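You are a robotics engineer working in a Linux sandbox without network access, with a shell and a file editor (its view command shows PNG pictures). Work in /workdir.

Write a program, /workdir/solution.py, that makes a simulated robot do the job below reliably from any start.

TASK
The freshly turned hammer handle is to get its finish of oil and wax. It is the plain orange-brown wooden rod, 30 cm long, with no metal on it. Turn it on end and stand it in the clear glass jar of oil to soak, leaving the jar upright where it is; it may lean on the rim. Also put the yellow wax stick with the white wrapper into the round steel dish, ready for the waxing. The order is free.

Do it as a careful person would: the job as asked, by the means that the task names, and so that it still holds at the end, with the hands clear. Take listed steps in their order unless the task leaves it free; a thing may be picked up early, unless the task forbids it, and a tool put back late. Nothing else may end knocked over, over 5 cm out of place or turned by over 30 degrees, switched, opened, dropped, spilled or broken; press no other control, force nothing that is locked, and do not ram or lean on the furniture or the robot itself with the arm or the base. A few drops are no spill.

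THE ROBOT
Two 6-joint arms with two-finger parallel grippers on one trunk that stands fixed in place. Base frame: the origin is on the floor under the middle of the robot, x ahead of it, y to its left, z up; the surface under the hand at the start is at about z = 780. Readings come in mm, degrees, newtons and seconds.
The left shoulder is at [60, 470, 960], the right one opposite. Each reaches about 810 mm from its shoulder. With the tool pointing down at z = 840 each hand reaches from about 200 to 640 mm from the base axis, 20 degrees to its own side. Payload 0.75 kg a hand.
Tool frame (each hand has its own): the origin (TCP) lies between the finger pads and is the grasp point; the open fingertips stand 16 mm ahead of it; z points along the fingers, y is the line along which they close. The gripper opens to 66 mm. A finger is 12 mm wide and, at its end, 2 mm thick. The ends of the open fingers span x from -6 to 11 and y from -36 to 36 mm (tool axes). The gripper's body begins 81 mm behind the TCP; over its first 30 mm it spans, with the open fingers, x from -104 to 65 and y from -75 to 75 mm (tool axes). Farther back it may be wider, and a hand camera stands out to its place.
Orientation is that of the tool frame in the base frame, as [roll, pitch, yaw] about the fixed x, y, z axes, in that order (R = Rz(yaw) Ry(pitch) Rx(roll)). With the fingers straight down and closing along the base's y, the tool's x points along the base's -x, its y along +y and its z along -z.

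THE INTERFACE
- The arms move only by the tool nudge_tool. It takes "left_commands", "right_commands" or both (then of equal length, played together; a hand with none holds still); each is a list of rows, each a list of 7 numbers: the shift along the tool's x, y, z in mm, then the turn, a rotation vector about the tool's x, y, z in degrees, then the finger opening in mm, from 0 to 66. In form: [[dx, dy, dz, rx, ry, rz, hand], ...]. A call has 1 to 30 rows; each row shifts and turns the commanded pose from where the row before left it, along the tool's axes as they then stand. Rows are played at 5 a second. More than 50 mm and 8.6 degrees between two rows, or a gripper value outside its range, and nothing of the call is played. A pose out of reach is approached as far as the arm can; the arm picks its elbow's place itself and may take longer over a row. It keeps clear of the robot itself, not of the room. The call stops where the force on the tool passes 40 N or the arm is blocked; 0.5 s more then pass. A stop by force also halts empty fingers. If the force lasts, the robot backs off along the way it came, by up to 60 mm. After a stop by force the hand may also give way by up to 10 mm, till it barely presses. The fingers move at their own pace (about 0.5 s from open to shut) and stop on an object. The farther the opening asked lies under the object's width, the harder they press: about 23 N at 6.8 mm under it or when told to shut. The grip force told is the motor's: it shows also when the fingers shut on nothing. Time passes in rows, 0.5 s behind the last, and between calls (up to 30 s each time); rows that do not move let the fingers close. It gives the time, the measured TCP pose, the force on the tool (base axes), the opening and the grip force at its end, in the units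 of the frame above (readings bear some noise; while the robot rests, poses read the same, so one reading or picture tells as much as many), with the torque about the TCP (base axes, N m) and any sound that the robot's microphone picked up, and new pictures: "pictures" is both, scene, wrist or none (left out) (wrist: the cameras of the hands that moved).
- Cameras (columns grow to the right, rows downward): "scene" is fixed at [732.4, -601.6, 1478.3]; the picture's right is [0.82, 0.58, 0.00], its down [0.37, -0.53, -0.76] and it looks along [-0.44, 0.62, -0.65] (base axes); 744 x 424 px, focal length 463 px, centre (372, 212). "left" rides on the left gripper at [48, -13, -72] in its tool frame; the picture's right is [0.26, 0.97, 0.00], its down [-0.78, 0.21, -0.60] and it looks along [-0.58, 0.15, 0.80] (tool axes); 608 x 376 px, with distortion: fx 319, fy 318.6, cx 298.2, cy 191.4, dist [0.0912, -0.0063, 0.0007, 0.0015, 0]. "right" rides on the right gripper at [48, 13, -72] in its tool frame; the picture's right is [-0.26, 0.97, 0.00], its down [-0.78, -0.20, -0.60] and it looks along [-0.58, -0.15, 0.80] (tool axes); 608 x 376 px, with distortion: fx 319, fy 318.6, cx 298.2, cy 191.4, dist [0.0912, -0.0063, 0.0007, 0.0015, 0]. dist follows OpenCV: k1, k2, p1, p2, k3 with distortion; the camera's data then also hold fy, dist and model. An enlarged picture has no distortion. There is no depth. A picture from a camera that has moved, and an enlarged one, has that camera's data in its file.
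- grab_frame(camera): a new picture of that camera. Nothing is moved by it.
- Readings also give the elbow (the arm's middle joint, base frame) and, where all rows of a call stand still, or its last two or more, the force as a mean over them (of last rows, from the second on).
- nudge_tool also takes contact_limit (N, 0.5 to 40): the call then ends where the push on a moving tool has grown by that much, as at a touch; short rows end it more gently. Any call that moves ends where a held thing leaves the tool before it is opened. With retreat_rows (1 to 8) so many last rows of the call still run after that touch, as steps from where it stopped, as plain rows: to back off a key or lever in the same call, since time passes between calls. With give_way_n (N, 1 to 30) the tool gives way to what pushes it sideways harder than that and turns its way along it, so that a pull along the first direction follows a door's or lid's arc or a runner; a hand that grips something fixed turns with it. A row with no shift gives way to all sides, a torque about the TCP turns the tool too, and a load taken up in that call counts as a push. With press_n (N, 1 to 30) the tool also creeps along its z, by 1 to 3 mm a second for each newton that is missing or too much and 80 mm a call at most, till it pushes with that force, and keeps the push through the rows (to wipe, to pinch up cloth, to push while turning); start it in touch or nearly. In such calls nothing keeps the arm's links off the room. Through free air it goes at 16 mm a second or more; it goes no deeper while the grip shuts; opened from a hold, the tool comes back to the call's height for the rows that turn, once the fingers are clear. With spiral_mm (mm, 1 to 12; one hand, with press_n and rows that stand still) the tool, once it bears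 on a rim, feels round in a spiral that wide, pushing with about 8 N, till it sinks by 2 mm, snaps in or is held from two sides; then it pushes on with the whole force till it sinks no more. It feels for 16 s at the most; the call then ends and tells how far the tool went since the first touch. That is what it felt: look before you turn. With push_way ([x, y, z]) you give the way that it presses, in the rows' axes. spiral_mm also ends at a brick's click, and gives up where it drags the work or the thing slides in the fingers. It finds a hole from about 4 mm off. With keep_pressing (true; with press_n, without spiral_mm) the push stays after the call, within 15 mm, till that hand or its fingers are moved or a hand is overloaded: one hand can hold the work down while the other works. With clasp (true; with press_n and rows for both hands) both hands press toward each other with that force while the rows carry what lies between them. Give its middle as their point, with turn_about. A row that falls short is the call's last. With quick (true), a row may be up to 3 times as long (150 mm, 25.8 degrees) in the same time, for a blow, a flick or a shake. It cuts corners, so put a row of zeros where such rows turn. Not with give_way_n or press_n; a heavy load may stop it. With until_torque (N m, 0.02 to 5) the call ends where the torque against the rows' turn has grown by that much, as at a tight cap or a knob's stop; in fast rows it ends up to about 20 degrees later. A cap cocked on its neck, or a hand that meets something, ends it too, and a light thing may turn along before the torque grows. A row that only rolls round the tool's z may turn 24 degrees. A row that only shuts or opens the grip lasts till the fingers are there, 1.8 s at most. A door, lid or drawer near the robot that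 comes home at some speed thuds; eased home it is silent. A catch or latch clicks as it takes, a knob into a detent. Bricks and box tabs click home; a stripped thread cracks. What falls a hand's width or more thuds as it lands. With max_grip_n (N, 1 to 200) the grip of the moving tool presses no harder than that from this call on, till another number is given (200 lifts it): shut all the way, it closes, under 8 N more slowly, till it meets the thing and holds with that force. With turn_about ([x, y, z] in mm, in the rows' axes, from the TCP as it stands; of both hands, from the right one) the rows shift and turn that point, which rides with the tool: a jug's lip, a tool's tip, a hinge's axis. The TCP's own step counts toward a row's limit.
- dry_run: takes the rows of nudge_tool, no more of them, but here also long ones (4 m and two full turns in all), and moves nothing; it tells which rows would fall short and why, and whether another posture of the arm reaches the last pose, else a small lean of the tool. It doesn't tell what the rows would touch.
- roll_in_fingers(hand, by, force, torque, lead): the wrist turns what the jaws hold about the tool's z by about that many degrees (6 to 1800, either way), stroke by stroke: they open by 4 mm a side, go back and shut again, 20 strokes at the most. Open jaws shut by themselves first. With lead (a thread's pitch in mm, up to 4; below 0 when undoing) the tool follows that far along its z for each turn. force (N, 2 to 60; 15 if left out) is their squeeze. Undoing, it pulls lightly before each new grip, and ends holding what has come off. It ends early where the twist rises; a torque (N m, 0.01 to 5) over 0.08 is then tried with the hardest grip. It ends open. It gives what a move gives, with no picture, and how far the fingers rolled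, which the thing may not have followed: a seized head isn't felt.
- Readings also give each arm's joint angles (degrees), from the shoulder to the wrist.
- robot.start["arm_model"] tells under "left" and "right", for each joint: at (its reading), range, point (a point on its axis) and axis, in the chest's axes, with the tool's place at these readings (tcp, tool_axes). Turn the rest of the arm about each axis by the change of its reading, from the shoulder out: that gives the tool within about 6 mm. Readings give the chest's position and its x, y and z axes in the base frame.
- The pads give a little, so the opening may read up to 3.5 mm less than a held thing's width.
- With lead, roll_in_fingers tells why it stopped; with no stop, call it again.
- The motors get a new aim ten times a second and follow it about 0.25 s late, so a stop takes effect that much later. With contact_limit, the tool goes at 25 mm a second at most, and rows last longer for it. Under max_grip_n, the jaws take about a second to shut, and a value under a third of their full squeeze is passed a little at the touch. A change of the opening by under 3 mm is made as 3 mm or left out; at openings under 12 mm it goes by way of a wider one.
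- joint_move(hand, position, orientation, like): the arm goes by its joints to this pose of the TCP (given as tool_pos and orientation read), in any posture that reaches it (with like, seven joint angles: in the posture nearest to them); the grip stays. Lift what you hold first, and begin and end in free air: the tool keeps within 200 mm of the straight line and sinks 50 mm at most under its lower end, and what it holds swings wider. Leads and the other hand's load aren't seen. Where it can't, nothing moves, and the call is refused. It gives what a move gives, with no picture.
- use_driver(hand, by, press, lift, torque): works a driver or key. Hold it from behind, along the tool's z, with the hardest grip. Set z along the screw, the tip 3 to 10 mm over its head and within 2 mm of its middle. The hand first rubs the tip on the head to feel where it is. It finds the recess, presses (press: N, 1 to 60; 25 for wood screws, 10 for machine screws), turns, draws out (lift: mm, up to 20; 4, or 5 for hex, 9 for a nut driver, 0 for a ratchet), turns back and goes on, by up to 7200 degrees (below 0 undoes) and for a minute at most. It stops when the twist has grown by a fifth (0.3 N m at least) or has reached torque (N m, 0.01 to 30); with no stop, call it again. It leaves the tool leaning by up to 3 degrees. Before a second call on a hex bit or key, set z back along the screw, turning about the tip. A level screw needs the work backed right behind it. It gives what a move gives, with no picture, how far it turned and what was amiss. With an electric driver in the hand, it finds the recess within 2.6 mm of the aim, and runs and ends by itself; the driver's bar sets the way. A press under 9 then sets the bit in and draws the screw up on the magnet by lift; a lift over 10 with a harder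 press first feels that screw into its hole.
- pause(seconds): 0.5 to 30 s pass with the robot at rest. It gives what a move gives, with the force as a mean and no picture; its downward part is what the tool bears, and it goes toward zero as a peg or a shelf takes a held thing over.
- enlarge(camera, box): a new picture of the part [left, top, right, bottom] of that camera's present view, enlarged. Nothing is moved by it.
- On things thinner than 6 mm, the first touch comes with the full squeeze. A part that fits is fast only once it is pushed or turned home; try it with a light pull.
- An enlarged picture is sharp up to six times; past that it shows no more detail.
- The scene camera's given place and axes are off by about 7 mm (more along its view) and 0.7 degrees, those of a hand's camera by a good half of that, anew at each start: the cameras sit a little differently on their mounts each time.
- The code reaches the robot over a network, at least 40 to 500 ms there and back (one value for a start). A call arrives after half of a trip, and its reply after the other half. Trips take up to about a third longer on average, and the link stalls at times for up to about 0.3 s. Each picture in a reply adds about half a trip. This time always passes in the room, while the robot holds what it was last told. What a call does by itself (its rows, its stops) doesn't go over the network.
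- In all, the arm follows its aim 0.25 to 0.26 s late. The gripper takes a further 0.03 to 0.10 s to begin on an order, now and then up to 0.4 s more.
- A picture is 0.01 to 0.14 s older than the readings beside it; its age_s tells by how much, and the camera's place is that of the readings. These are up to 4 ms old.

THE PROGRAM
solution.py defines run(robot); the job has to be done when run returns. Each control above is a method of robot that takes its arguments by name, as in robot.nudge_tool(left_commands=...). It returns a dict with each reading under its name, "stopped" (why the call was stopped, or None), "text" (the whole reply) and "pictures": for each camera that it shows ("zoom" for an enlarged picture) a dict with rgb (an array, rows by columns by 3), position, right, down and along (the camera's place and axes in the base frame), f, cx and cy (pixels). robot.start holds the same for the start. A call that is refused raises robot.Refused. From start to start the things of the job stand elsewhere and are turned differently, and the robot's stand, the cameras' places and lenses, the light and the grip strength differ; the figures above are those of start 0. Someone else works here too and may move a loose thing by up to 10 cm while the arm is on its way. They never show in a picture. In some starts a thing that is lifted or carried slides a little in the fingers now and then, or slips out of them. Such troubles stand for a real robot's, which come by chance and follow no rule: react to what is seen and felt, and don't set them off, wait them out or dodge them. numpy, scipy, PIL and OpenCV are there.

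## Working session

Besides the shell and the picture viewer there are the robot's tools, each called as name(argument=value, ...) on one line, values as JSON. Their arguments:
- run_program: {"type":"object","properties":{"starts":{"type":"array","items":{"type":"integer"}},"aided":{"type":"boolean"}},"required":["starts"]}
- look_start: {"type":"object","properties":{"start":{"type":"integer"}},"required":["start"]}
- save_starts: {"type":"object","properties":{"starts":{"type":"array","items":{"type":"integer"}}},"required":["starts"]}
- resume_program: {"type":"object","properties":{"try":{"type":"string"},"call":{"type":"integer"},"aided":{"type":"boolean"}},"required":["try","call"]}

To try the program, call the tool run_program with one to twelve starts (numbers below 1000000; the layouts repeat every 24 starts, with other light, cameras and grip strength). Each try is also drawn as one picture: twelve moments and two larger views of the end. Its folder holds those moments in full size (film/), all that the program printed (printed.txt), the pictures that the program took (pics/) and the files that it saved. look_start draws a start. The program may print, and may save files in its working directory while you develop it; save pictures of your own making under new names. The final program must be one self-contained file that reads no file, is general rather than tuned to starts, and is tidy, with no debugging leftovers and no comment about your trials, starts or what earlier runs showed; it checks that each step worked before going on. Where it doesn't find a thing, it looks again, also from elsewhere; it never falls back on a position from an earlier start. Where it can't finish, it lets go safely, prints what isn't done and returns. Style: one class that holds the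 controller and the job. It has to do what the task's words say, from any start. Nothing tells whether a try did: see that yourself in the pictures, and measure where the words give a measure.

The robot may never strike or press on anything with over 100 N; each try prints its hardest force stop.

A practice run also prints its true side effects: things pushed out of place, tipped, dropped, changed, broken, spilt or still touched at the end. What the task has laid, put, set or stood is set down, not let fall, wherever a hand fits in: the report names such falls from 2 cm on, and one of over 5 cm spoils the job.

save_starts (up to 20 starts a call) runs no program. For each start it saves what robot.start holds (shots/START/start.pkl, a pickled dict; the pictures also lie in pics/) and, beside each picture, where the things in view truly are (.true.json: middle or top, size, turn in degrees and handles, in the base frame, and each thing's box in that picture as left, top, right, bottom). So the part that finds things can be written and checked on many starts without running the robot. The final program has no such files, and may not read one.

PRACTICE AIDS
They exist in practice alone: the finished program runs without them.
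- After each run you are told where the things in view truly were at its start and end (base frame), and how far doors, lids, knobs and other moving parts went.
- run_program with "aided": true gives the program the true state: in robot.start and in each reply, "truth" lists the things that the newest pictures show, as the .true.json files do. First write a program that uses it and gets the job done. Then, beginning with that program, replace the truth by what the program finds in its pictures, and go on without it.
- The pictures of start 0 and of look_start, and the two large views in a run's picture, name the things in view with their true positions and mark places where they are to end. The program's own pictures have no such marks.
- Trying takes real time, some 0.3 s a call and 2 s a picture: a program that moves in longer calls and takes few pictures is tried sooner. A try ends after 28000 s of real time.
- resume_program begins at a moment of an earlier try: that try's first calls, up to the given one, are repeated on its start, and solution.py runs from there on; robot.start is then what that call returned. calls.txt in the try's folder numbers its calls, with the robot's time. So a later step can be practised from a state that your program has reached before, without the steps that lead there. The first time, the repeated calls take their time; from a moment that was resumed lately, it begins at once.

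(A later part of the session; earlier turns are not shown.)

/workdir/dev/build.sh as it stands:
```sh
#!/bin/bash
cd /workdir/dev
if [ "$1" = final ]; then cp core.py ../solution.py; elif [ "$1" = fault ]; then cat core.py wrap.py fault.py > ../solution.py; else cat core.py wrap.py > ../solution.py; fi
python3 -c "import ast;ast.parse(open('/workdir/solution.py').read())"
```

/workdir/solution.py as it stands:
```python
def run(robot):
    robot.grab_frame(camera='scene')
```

```bash
cd /workdir; dev/build.sh; n=$(grep -n "GRASP wax" runs/029_start133/log.txt | head -1 | cut -d: -f1); sed -n "$((n)),$((n+100))p" runs/029_start133/log.txt | grep -v "find\|swing\|refresh\|bias" | cut -c1-165; sed -n 1,2p runs/029_start133/log.txt
```

```text
GRASP wax right at 10 tilt 20 lean 0 x-1.0 flip 0 2.0s
   #19 fingers r 44 -> 43.9 0.0
   #25 push r [ -1.3  -0.9 -65.9] [-2.7  4.8 -0.1] got [ -0.4  -0.4 -64.6] [-2.6  4.6 -0. ] F [-22.5 -12.    0.1] gap 43.9 z 877.9
[9] #26 look({'wax': 17.5}, ['right'], True) -> True: r:w 0.81/0.86 r:d 0.17/0.11 r:d 0.00/0.06 r:d 0.00/0.02 r:j 0.35/0.68 r:j 0.47/0.35 r:j 0.50/0.47 r:h 0.00/0.00
   #27 push r [ 31.2  24.2 -30.7] [ 0.1  0.5 -2.8] got [ 32.4  21.7 -32.3] [-0.1  0.2 -2.8] F [-30.8 -17.   -0.2] gap 43.9 z 835.1
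   #28 push r [-1.2  2.5  0. ] [ 0.  0. -0.] got [-0.4  2.7 -0.2] [-0.  -0.  -0.1] F [-30.4 -18.3  -2.2] gap 43.9 z 834.9
[10] #29 look({'wax': 17.5}, ['right'], True) -> True: r:w 0.77/0.69 r:d 0.00/0.00 r:j 0.35/0.18 r:h 0.00/0.00
   #30 push r [  4.    5.3 -34.2] [ 0. -0.  0.] got [  2.6   4.2 -34.6] [-0.1  0.6  0.1] F [-28.4 -16.5   3.2] gap 43.9 z 801.2
   #31 fingers r 0 -> 0.0 25.8
   #32 fingers r 44 -> 43.9 0.1
SETBACK RuntimeError('the fingers got no good hold of the wax')
   #33 push r [-25.6 -30.7  79. ] [-0.4  0.2  0.5] got [-26.2 -28.1  63.4] [-1.1  1.3  0.4] F [27.4 15.1 -3. ] gap 43.9 z 861.0
      at [449.6 116.4 780. ] [100.   0.   0.] False
      at [583.3 -94.3 791. ] [99.6 -9.   0. ] False
      at [628.3  -9.4 780. ] [100.   0.   0.] False
      at [ 391.  -252.4  796.3] [ -1.5 100.    0. ] False
GRASP wax right at 20 tilt 20 lean 12 x-1.0 flip 0 2.9s
   #42 fingers r 44 -> 43.9 0.0
   #48 push r [ -0.5   0.4 -65.7] [-3.1  4.7  0. ] got [ -0.3   1.  -65.4] [-2.9  4.6 -0. ] F [-19.1 -13.7  -0.9] gap 43.9 z 879.8
[16] #49 look({'wax': 17.5}, ['right'], True) -> True: r:w 0.76/0.81 r:d 0.00/0.00 r:d 0.00/0.00 r:d 0.00/0.00 r:j 0.38/0.46 r:j 0.38/0.43 r:j 0.40/0.40 r:h 0.00/0.0
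   #50 push r [ 47.    7.4 -43.4] [-0.4 -2.4 -2.3] got [ 46.5   9.  -43.2] [-0.  -2.4 -2.1] F [-23.6 -16.2   0.4] gap 43.9 z 840.6
[17] #51 look({'wax': 17.5}, ['right'], True) -> True: r:w 0.66/0.61 r:d 0.00/0.00 r:j 0.16/0.16 r:h 0.00/0.00
   #52 push r [  8.8   2.9 -32.9] [-2.6 -2.6 -5.1] got [  9.8   2.4 -29.5] [-2.7 -2.8 -5.2] F [-25.6 -18.1   7.1] gap 44.1 z 807.6
   #53 push r [-1.   0.5 -3.4] [0. 0. 0.] got [1.1 1.3 0.2] [ 0.1 -0.5 -0.1] F [5.5 3.  8.8] gap 44.1 z 807.8
   #54 push r [-2.1 -0.8 -3.6] [-0.  0.  0.] got [-0.2  0.  -0.1] [-0.  -0.5  0.3] F [16.1 12.7 10.4] gap 43.9 z 807.7
   #55 push r [-1.9 -0.8 -3.5] [-0.  0. -0.] got [-0.2 -0.1  0. ] [ 0.1 -0.4  0. ] F [16.1 11.7 13.1] gap 43.9 z 807.7
   #56 push r [0. 0. 7.] [0. 0. 0.] got [-0.1 -0.6 -0.1] [0. 0. 0.] F [15.5 11.3  5.1] gap 43.4 z 807.6
   #57 fingers r 0 -> 21.1 33.1
   #58 fingers r 44 -> 43.4 0.0
SETBACK RuntimeError('the fingers got no good hold of the wax')
   #59 push r [-40.3 -15.6  71.5] [-0.1  3.3  0.3] got [-42.5 -23.1  44.5] [-1.4  5.6 -0.2] F [19.9 15.2 -5.5] gap 44.1 z 852.6
   #60 push r [ 2.2  7.5 27. ] [ 1.4 -2.3  0.5] got [-0.1  5.  21.5] [ 0.6 -1.3  0.4] F [ 2.8  1.1 -7.6] gap 44.1 z 874.1
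      at [449.7 116.5 780. ] [100.   0.   0.] False
      at [ 577.7 -110.8  791. ] [ 92.7 -37.4   0. ] False
      at [628.3  -9.4 780. ] [100.   0.   0.] False
      at [ 391.1 -252.4  796.3] [ -1.5 100.    0. ] False
GRASP wax right at 20 tilt 10 lean 12 x-1.0 flip 0 4.2s
   #68 fingers r 44 -> 44.1 0.0
   #74 push r [ -1.5   0.6 -65.9] [-3.   4.8 -0.3] got [ -1.1   1.4 -63. ] [-2.6  4.3 -0.4] F [-10.   -7.1   2.1] gap 44.1 z 881.9
[23] #75 look({'wax': 17.5}, ['right'], True) -> True: r:w 0.87/0.76 r:d 0.00/0.00 r:d 0.00/0.00 r:d 0.00/0.00 r:j 0.28/0.20 r:j 0.38/0.39 r:j 0.38/0.37 r:h 0.00/0.0
   #76 push r [ 37.1   1.  -45.8] [-1.7 -1.  -2.3] got [ 35.1   3.5 -49.4] [-1.7 -0.6 -2.1] F [-26.4 -16.6   0.5] gap 44.1 z 836.3
   #77 push r [ 2.  -2.5  0. ] [-0. -0. -0.] got [ 1.6 -2.   0.4] [-0.   0.  -0.3] F [-22.2 -12.8   0.3] gap 44.1 z 836.7
[24] #78 look({'wax': 17.5}, ['right'], True) -> True: r:w 0.81/0.69 r:d 0.00/0.00 r:j 0.21/0.19 r:h 0.00/0.00
   #79 push r [  5.    2.7 -32.9] [-0.6 -2.1  0.7] got [  8.9   1.  -25.5] [-0.2 -2.4  0.5] F [11.3  7.8 11.6] gap 44.5 z 809.1
   #80 push r [-3.9  1.7 -7.4] [-0.  0.  0.] got [-0.5  0.1  0. ] [-0.2 -0.8  0.2] F [14.1  8.9 16.1] gap 44.5 z 809.1
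   #81 push r [0. 0. 7.] [0. 0. 0.] got [-0.4 -0.2  0.1] [0. 0. 0.] F [-0.6 -0.7  8.1] gap 44.2 z 809.2
   #82 fingers r 0 -> 21.1 32.5
   #83 fingers r 44 -> 43.4 0.1
SETBACK RuntimeError('the fingers got no good hold of the wax')
   #84 push r [-32.6  -7.   69.6] [-0.6  1.6 -0.1] got [-37.3 -10.3  41. ] [-2.2  4.  -0. ] F [23.  14.5 -5. ] gap 44.2 z 850.5
   #85 push r [ 4.7  3.3 28.6] [ 1.6 -2.4 -0.1] got [ 1.8  2.3 22.6] [ 1.  -1.3 -0.4] F [-2.5 -2.5 -9. ] gap 44.2 z 873.1
      at [449.7 116.4 780. ] [100.   0.   0.] False
      at [ 572.5 -113.5  791. ] [ 92.6 -37.7   0. ] False
      at [628.4  -9.4 780. ] [100.   0.   0.] False
      at [ 391.1 -252.4  796.3] [ -1.5 100.    0. ] False
GRASP wax right at 20 tilt 20 lean 12 x-1.0 flip 0 3.2s
   #93 fingers r 44 -> 44.2 0.1
   #99 push r [ -0.4   0.2 -63.8] [-3.4  4.2  0. ] got [  0.4   1.3 -62.5] [-3.1  3.7  0.1] F [-16.4 -14.   -0.3] gap 44.2 z 880.8
[30] #100 look({'wax': 17.5}, ['right'], True) -> True: r:w 0.87/0.77 r:d 0.00/0.00 r:d 0.00/0.00 r:d 0.00/0.00 r:j 0.28/0.18 r:j 0.21/0.14 r:j 0.34/0.35 r:h 0.00/0.
   #101 push r [ 46.7  -4.3 -45.3] [-1.4 -0.3 -2.5] got [ 44.3  -4.  -45.7] [-1.1 -0.4 -2.1] F [-21.4 -14.9   0.3] gap 44.2 z 840.0
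[31] #102 look({'wax': 17.5}, ['right'], True) -> True: r:w 0.91/0.62 r:d 0.00/0.00 r:j 0.19/0.15 r:h 0.00/0.00
   #103 push r [ 11.3   1.  -37.5] [-1.5 -2.9 -0.4] got [ 11.7   1.9 -28.5] [-1.8 -2.9 -0.7] F [-21.2 -13.6  13.7] gap 44.9 z 809.2
   #104 push r [0. 0. 7.] [0. 0. 0.] got [0.2 0.1 0.1] [0. 0. 0.] F [-20.4 -14.2   4.3] gap 44.4 z 809.3
SETBACK RuntimeError('the right hand stays 9 mm short of its goal')
   #105 push r [-43.9  -0.2  70.3] [1.  1.6 0.7] got [-40.   -1.4  49. ] [0.1 2.3 0.6] F [19.8 13.7 -5.5] gap 44.2 z 858.3
   #106 push r [-3.9  1.2 21.3] [ 1.  -0.8  0.1] got [-4.2  1.  22.1] [ 1.1 -0.4 -0. ] F [19.1 14.1 -4.3] gap 44.2 z 880.4
      at [449.7 116.4 780. ] [100.   0.   0.] False
[0] #1 calibrate('left',) -> None: l:f 0.79/0.50 l:f 0.70/0.52 l:f 0.91/0.56 l:f 0.91/0.56 l:f 0.91/0.56 l:f 0.90/0.56 l:f 0.68/0.65
[1] #2 calibrate('right',) -> None: r:f 0.91/0.54 r:f 0.91/0.54 r:f 0.91/0.54 r:f 0.91/0.54 r:f 0.91/0.54 r:f 0.71/0.62 r:f 0.67/0.66
```

```bash
cd /workdir; cp dev/core.py dev/core_v9.py; wc -l dev/core.py; sed -n 1,420p dev/core.py
```

```text
1461 dev/core.py
"""Put the wax stick into the steel dish and stand the hammer handle in the jar of oil.

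Things are found by fitting the outlines of their shapes to the pictures. Their places are kept
in the frame of the scene camera, and every look through a hand's camera tells anew where that
hand truly is in this frame. Lengths are in mm, angles in degrees unless named otherwise; a pose
is a 4 x 4 matrix.
"""
from types import SimpleNamespace

import cv2
import numpy as np
from numpy.linalg import inv, norm
from scipy.linalg import block_diag
from scipy.spatial.transform import Rotation


# ------------------------------------------------------------------------------------ geometry

UP = np.array([0.0, 0.0, 1.0])


def unit(vector):
    return vector / norm(vector, axis=-1, keepdims=True)


def ramp(value, zero, one):
    return np.clip((value - zero) / (one - zero), 0, 1)


def grid(*ranges):
    """Every combination of the given values, as one flat array for each range."""
    return [values.ravel().astype(float) for values in np.meshgrid(*ranges, indexing='ij')]


def turn(axes, *angles):
    """Rotation matrices for turns about the moving axes, one after the other."""
    result = np.eye(3)
    for axis, angle in zip(axes, map(np.radians, angles)):
        k, i, j = np.roll([0, 1, 2], -'XYZ'.index(axis))
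        step = np.zeros(np.shape(angle) + (3, 3))
        step[..., k, k] = 1
        step[..., i, i] = step[..., j, j] = np.cos(angle)
        step[..., j, i], step[..., i, j] = np.sin(angle), -np.sin(angle)
        result = result @ step
    return result


def pose(position=(0, 0, 0), rotation=np.eye(3)):
    position = np.asarray(position, float)
    result = np.zeros(np.broadcast_shapes(position.shape[:-1], rotation.shape[:-2]) + (4, 4))
    result[..., :3, :3], result[..., :3, 3], result[..., 3, 3] = rotation, position, 1
    return result


def place(frame, points):
    """Points given in a frame, as seen from outside it."""
    return points @ np.swapaxes(frame[..., :3, :3], -1, -2) + frame[..., None, :3, 3]


def moved(frame, shift=(0, 0, 0), spin=(0, 0, 0)):
    """A pose shifted, and turned about its own origin by a rotation vector in radians."""
    return pose(frame[:3, 3] + shift, Rotation.from_rotvec(spin).as_matrix() @ frame[:3, :3])


def offset(frame, goal):
    """The shift and the spin that move a pose onto another."""
    spin = Rotation.from_matrix(goal[:3, :3] @ frame[:3, :3].T).as_rotvec()
    return goal[:3, 3] - frame[:3, 3], spin


def disc(axis, radius, step):
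    """A grid of shifts across an axis."""
    across = unit(np.cross(axis, [1, 0, 0] if abs(axis[0]) < 0.9 else [0, 1, 0]))
    a, b = grid(*[np.arange(-(radius // step), radius // step + 1) * step] * 2)
    return (np.outer(a, across) + np.outer(b, np.cross(axis, across)))[np.hypot(a, b) <= radius]


def rings(*profile):
    """Points on a body that is round about z, from (height, radius) pairs."""
    angle = np.linspace(0, 2 * np.pi, 48, endpoint=False)
    return np.vstack([np.c_[radius * np.cos(angle), radius * np.sin(angle), np.full(48, height)]
                      for height, radius in profile])


def bar(start, end, width, height):
    """Points on a bar along x with rounded edges."""
    corners = np.transpose(grid((start + 2, end - 2), (2 - width / 2, width / 2 - 2),
                                (2 - height / 2, height / 2 - 2)))
    ball = 2 * unit(np.delete(np.transpose(grid(*[(-1, 0, 1)] * 3)), 13, 0))
    return (corners[:, None] + ball).reshape(-1, 3)


# ---------------------------------------------------------------------------------- the things

TABLE = 780.0
ORANGE, YELLOW, WHITE, GREY, DARKER, BLACK, OIL = range(7)

# A shape is a list of convex parts, each with the feature by which it stands out.
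HANDLE_PROFILE = [[(-150, 9), (-146, 14.5), (-120, 17), (-80, 15.6), (-50, 14.2)],
                  [(-50, 14.2), (0, 11.8)], [(0, 11.8), (35, 11.9)], [(35, 11.9), (60, 12.8)],
                  [(60, 12.8), (80, 15.6), (90, 15.8)], [(90, 11.9), (148, 11.9), (150, 10)]]
SHAPES = {
    'handle': [(ORANGE, rings(*part)[:, [2, 0, 1]]) for part in HANDLE_PROFILE],
    'wax': [(WHITE, bar(-50.3, -1.5, 25.2, 22)), (YELLOW, bar(-1.5, 50, 25.2, 21.4))],
    'jar': [(OIL, rings((10, 34), (52, 34))), (DARKER, rings((2, 37), (95, 37), (110, 34.5)))],
    'dish': [(GREY, rings((44.5, 54.6), (45, 54.6))), (DARKER, rings((0, 45.5), (45, 54.6)))],
}
# The share of a shape's outline that has to be borne out by edges in the picture.
PROOF = {'handle': 0.7, 'wax': 0.6, 'jar': 0.5, 'dish': 0.42}
# Vessels have their origin on the table; sticks have it in their middle, with x along them.
VESSELS = {
    'jar': SimpleNamespace(height=110, floor=4, base=36, rim=34),
    'dish': SimpleNamespace(height=45, floor=5, base=44.5, rim=53.5),
}
STICKS = {
    'wax': SimpleNamespace(vessel='dish', half=50, radius=15, rest=11, balance=0,
                           grips=(-20, -10, 0, 10, 20), opening=44),
    'handle': SimpleNamespace(vessel='jar', half=150, radius=16, rest=16.3, balance=-16,
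                              grips=(-45, -30, -15, 0, 15, 30), opening=58),
}

# How far a pose may be from its guess: three shifts and three turns, in its own axes.
ON_TABLE = np.array([20, 20, 1, 0.7, 0.7, 10])
IN_VESSEL = np.array([6, 6, 6, 8, 8, 8])
IN_PICTURE = np.array([15, 15, 15, 8, 8, 8])
IN_HAND = {'wax': np.array([15, 12, 12, 8, 12, 6]), 'handle': np.array([25, 15, 15, 0.3, 10, 6])}
HAND_PLAY = np.array([10, 10, 10, 3, 3, 3])

# ----------------------------------------------------------------------------------- the robot

SIDE = {'left': 1.0, 'right': -1.0}
OTHER = {'left': 'right', 'right': 'left'}
SHOULDER = np.array([60.0, 470.0, 0.0])
UPPER_ARM, FOREARM, HAND, ELBOW_BEND = 305.9, 300.0, 199.8, 11.31
SAG = 2.2       # by about this much the shoulder stays under its command
JOINT_RANGE = np.array([[-175, -104, 2, -175, -105, -175], [175, 70, 178, 175, 126, 175]])
STAND_FRONT, STAND_TOP = 176.0, 833.0
SIGHT = unit(np.array([-0.37, 0, 0.93]))       # the free line of sight between the fingers
WIDE = 66.0     # the fingers' widest opening
FIRM, EMPTY = 21.7, 15.0        # under these openings they hold a stick by its edge, or not at all
PRESSING = 12.0     # an upward force, in N, that is more than the joints' friction

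# The gripper as balls (x, y, z, radius) in the tool frame; a finger's y counts from its pad.
FINGER_BALLS = np.array([[2.5, 1, 11, 5], [3, 3, -3, 8], [5, 5, -20, 13], [7, 11, -40, 18],
                         [8, 14, -62, 22]])
BODY_BALLS = np.array([[x, y, -92, 21] for x in (-2, 22) for y in (-57, -28, 0, 28, 57)]
                      + [[55, -13, -82, 16], [55, 13, -82, 16], [-82, 0, -108, 33],
                         [-42, 0, -108, 27], [0, 0, -125, 38], [0, 0, -165, 38]])
LINK_BALLS = np.linspace(0, 1, 6)[:, None]

# A plan is taken if it costs less than EASY, and is carried on while it costs less than HARD.
EASY, HARD = 12.0, 45.0
TRIES = 8       # for each stick
OVER_SPOT = (55, 25)        # the heights from which a stick is laid on the table


class FinishingJob:
    """The controller and the job. A step that fails raises RuntimeError and is tried anew."""

    def __init__(self, robot):
        self.robot = robot
        self.dice = np.random.default_rng(0)
        self.things = {}        # pose by name
        self.doubt = {}         # how far a thing may be from that pose
        self.done = set()       # sticks that were seen in their vessels
        self.dropped = set()    # sticks that slipped from a height and were not taken up again
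        self.load = None        # what is held, by which hand, and its pose in that hand
        self.tries = dict.fromkeys(STICKS, 0)
        self.overview = None    # a whole picture of the scene with the hands out of the way
        self.arms = {hand: SimpleNamespace(shift=np.zeros(3), twist=np.eye(3), located=False,
                                           usual=(np.zeros(3), np.eye(3)), opening=WIDE,
                                           way_out=None) for hand in SIDE}
        self.note(robot.start)
        pictures = robot.start['pictures']
        self.size = {camera: pictures[camera]['rgb'].shape[1::-1] for camera in pictures}
        self.wood = {camera: self.wood_hue(pictures[camera]['rgb']) for camera in pictures}
        self.lens = {camera: self.optics(pictures[camera]) for camera in pictures}
        for hand, arm in self.arms.items():
            arm.shoulder = robot.start['chest position'] + SHOULDER * [1, SIDE[hand], 1]
            arm.mount = inv(arm.reading) @ self.lens[hand].pose

    # --------------------------------------------------------------------------------- the job

    def run(self):
        for hand in SIDE:
            self.calibrate(hand)
        for _ in range(4 * TRIES):
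            if self.attempt(self.advance):
                break
        else:
            self.attempt(self.give_up)
        for name, stick in STICKS.items():
            if name not in self.done:
                print(f'Not done: the {name} is not seen in the {stick.vessel}.')
            elif name in self.dropped:
                print(f'Not done as asked: the {name} fell into the {stick.vessel}.')
            else:
                print(f'Done: the {name} is in the {stick.vessel}.')

    def advance(self):
        """Take the job one move further, from whatever state; true when nothing is left."""
        if not self.load:
            self.survey()
            left = [name for name in STICKS if name not in self.done and self.tries[name] < TRIES]
            if not left:
                return True
            self.tries[left[0]] += 1
            for name in (STICKS[left[0]].vessel, left[0]):
                if name not in self.things:
                    self.tries[left[0]] += 2
                    raise RuntimeError(f'the {name} is nowhere to be seen')
            self.pick(left[0])
        elif self.load.tries > 3:
            self.put_aside()
        if self.load:
            self.put()
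        return False

    def attempt(self, step, *arguments):
        try:
            return step(*arguments)
        except (RuntimeError, self.robot.Refused) as setback:
            print(f'Setback: {setback}')
        try:
            self.back_out()
        except (RuntimeError, self.robot.Refused) as setback:
            print(f'Setback while backing out: {setback}')
        return False

    def pick(self, name):
        hand, grasp, flip = self.choose_grasp(name)
        arm, stages = self.arms[hand], self.approach(grasp)
        self.park(OTHER[hand])
        self.set_fingers(hand, STICKS[name].opening)
        self.arrive(hand, self.things[name] @ stages[0], flip, lift=5)
        if self.refresh():
            raise RuntimeError('something was moved')
        arm.way_out = self.things[name] @ stages[0]
        for stage, tolerance in ((stages[0], 5), (stages[1], 2.5)):
            self.glide(hand, self.things[name] @ stage, tolerance)
            if not self.look({name: 16 + self.doubt[name]}, [hand], landmarks=True):
                raise RuntimeError(f'the {name} is not where it was')
        if self.strain(hand, self.things[name] @ stages[1:], name)[0][flip] > HARD:
            raise RuntimeError(f'this way to the {name} is too tight')
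        deeper = UP * min(2 * (self.tries[name] - 1), 8)        # with each new try
        self.glide(hand, moved(self.things[name] @ grasp, -deeper), 2.5, gentle=True, headroom=0)
        self.set_fingers(hand, 0)
        if not (FIRM if self.tries[name] < TRIES / 2 else EMPTY) < arm.gap < 36:
            self.set_fingers(hand, STICKS[name].opening)
            raise RuntimeError(f'the fingers got no good hold of the {name}')
        held = self.centred(inv(self.tool(hand)) @ self.things[name])
        self.load = SimpleNamespace(name=name, hand=hand, held=held, tries=0)
        self.dropped.discard(name)
        self.clear_footprint(name)
        arm.way_out = self.things[name] @ stages[-1]
        self.back_out()

    @staticmethod
    def centred(held):
        """The nearest pose of a stick that lies flat between the fingers."""
        along, across = unit(held[:3, 0] * [1, 0, 1]), np.array([0, np.sign(held[1, 1]), 0])
        return pose(held[:3, 3] * [1, 0, 1], np.c_[along, across, np.cross(along, across)])

    def put(self):
        """Set the load down in its vessel or, if that is out of reach, where the other hand can."""
        name, hand = self.load.name, self.load.hand
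        self.load.tries += 1
        self.refresh()
        if STICKS[name].vessel not in self.things:
            self.find(STICKS[name].vessel)
        berths = self.berths(name)
        cost = self.carry_cost(hand, self.load.held, self.arms[hand].joints, name, berths)
        if cost.min() > EASY:
            relay, *spot = self.choose_spot(onward=True)
            if relay < min(cost.min(), HARD):
                return self.lay_down(*spot)
        if cost.min() > HARD:
            raise RuntimeError(f'the {hand} hand cannot bring the {name} any further')
        flip, index = np.unravel_index(cost.argmin(), cost.shape)
        self.insert(self.descent(self.load.held, berths)[index], flip)

    def insert(self, stages, flip):
        """Bring the load over its vessel, line it up by sight and lower it in."""
        name, hand = self.load.name, self.load.hand
        vessel, watcher = STICKS[name].vessel, OTHER[hand]
        cameras, planned = ['scene', watcher], self.things[vessel]

        def check_vessel():
            if norm(offset(planned, self.things[vessel])[0]) > 25:
                raise RuntimeError(f'the {vessel} was moved')

        self.watch(watcher, vessel, stages, flip)
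        if not self.look({vessel: 18}, cameras):
            self.find(vessel)
            check_vessel()
            self.watch(watcher, vessel, stages, flip)
        self.arrive(hand, stages[0], flip, lift=0.7)
        for stage, slack, rise, headroom in ((0, 60, 30, 45), (1, 24, 70, 15)):
            for leeway in (5, 6, 8, 10):
                self.arms[hand].way_out = moved(self.tool(hand), UP * rise)
                if not self.look({name: slack, vessel: 18}, cameras + [hand] * (name == 'wax')):
                    self.seek_load_and_vessel()
                    raise RuntimeError(f'the {name} or the {vessel} was not where expected')
                check_vessel()
                stages, foot = self.nearest_berth()
                ends = np.array([foot, foot / 3])
                miss = place(stages[stage] @ self.load.held, ends) - place(self.things[name], ends)
                if norm(miss[:, :2], axis=1).max() < leeway:
                    break
                self.glide(hand, stages[stage], 2, foot, gentle=stage > 0, headroom=headroom)
            else:
                raise RuntimeError(f'the {name} would not line up with the {vessel}')
            if stage == 0:
                self.glide(hand, stages[1], 3, foot, gentle=True)
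        self.set_down(stages[2], foot)
        self.done.add(name)

    def lay_down(self, spot, foot, flip):
        name, hand = self.load.name, self.load.hand
        goal = SimpleNamespace(poses=spot, heights=OVER_SPOT, retreat=0)
        stages = self.descent(self.load.held, goal)
        self.park(OTHER[hand])
        self.arrive(hand, stages[0], flip)
        self.arms[hand].way_out = stages[0]
        self.set_down(stages[2], foot)
        self.things.pop(name)

    def set_down(self, goal, foot):
        """Lower the load until it is felt to rest, let go and draw the hand away."""
        name, hand = self.load.name, self.load.hand

        def height():
            return (place(self.things[name], foot) - place(goal @ self.load.held, foot))[0, 2]

        while height() > 55:
            self.glide(hand, moved(goal, UP * (height() - 28)), 3, foot, gentle=True)
        self.sink(hand, height())
        if height() > 15:
            raise RuntimeError(f'the {name} caught on something on its way down')
        self.let_go()

    def let_go(self):
        """Open the fingers and take them off the load: upward, or backward from one that stands."""
        name, hand = self.load.name, self.load.hand
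        standing = abs(self.things[name][2, 0]) > 0.9
        self.load = None
        self.set_fingers(hand, STICKS[name].opening)
        tool = self.tool(hand)
        self.arms[hand].way_out = tool @ pose([0, 0, -90]) if standing else moved(tool, UP * 70)
        if standing:
            self.push(hand, UP * 12)        # takes up the arm's slack, so that it does not sink
        self.back_out()

    def back_out(self):
        """Take the hands back the way they came in between things."""
        for hand, arm in self.arms.items():
            if arm.opening < EMPTY and not (self.load and self.load.hand == hand):
                self.set_fingers(hand, STICKS['wax'].opening)
            if arm.way_out is not None:
                self.withdraw(hand, arm.way_out)
                arm.way_out = None

    def put_aside(self):
        """Set the load down safely: on a bare spot if there is a way, else where it hangs."""
        if self.load.tries < 6:
            self.load.tries += 1
            cost, *spot = self.choose_spot(onward=False)
            if cost < HARD:
                return self.lay_down(*spot)
        name, hand = self.load.name, self.load.hand
        self.sink(hand, self.over_table(*self.load_balls(self.tool(hand))).min())
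        self.let_go()
        del self.things[name]

    def give_up(self):
        if self.load:
            self.put_aside()
        self.survey()

    # -------------------------------------------------------------------------------- planning

    def choose_grasp(self, name):
        """The hand, grasp and wrist posture for the stick: straight to its vessel if possible."""
        plans = [self.plan(hand, name, self.things[name], self.berths(name)) for hand in SIDE]
        if min(plan[0] for plan in plans) > EASY:
            for hand in SIDE:
                cost, *grasp = self.plan(hand, name, self.things[name])
                plans.append((cost + EASY, *grasp))
        cost, *grasp = min(plans, key=lambda plan: plan[0])
        if cost > HARD:
            raise RuntimeError(f'no hand can get at the {name}')
        return grasp

    def choose_spot(self, onward):
        """Cost, pose, foot and wrist posture for laying the load on a bare part of the table.

        With onward, the cost of taking it from there to its vessel counts too.
        """
        name, hand = self.load.name, self.load.hand
        spots = self.bare_spots(name)
        cost = self.carry_cost(hand, self.load.held, self.arms[hand].joints, name, spots)
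        flips, cost = cost.argmin(0), cost.min(0)
        if onward:
            berths, vessel = self.berths(name), self.things[STICKS[name].vessel][:3, 3]
            taker = min(SIDE, key=lambda side: norm(self.arms[side].shoulder - vessel))
            way = norm(spots.poses[:, :3, 3] - self.arms[taker].shoulder, axis=1)
            total = np.full(len(cost), np.inf)
            for count, index in enumerate(np.argsort(cost + way / 25)[:48]):
                total[index] = cost[index] + self.plan(taker, name, spots.poses[index], berths)[0]
                if count > 10 and total.min() < EASY:
                    break
            cost = total
        index = cost.argmin()
        return cost[index], spots.poses[index], spots.feet[index], flips[index]

    def plan(self, hand, name, lying, goals=None):
        """Cost, hand, grasp and wrist posture of the best way to take a stick to some goal."""
        grasps, liking = self.grasps(name)
        stages = lying @ self.approach(grasps)
        cost, joints = self.strain(hand, stages, name, lying, alone=True)
```

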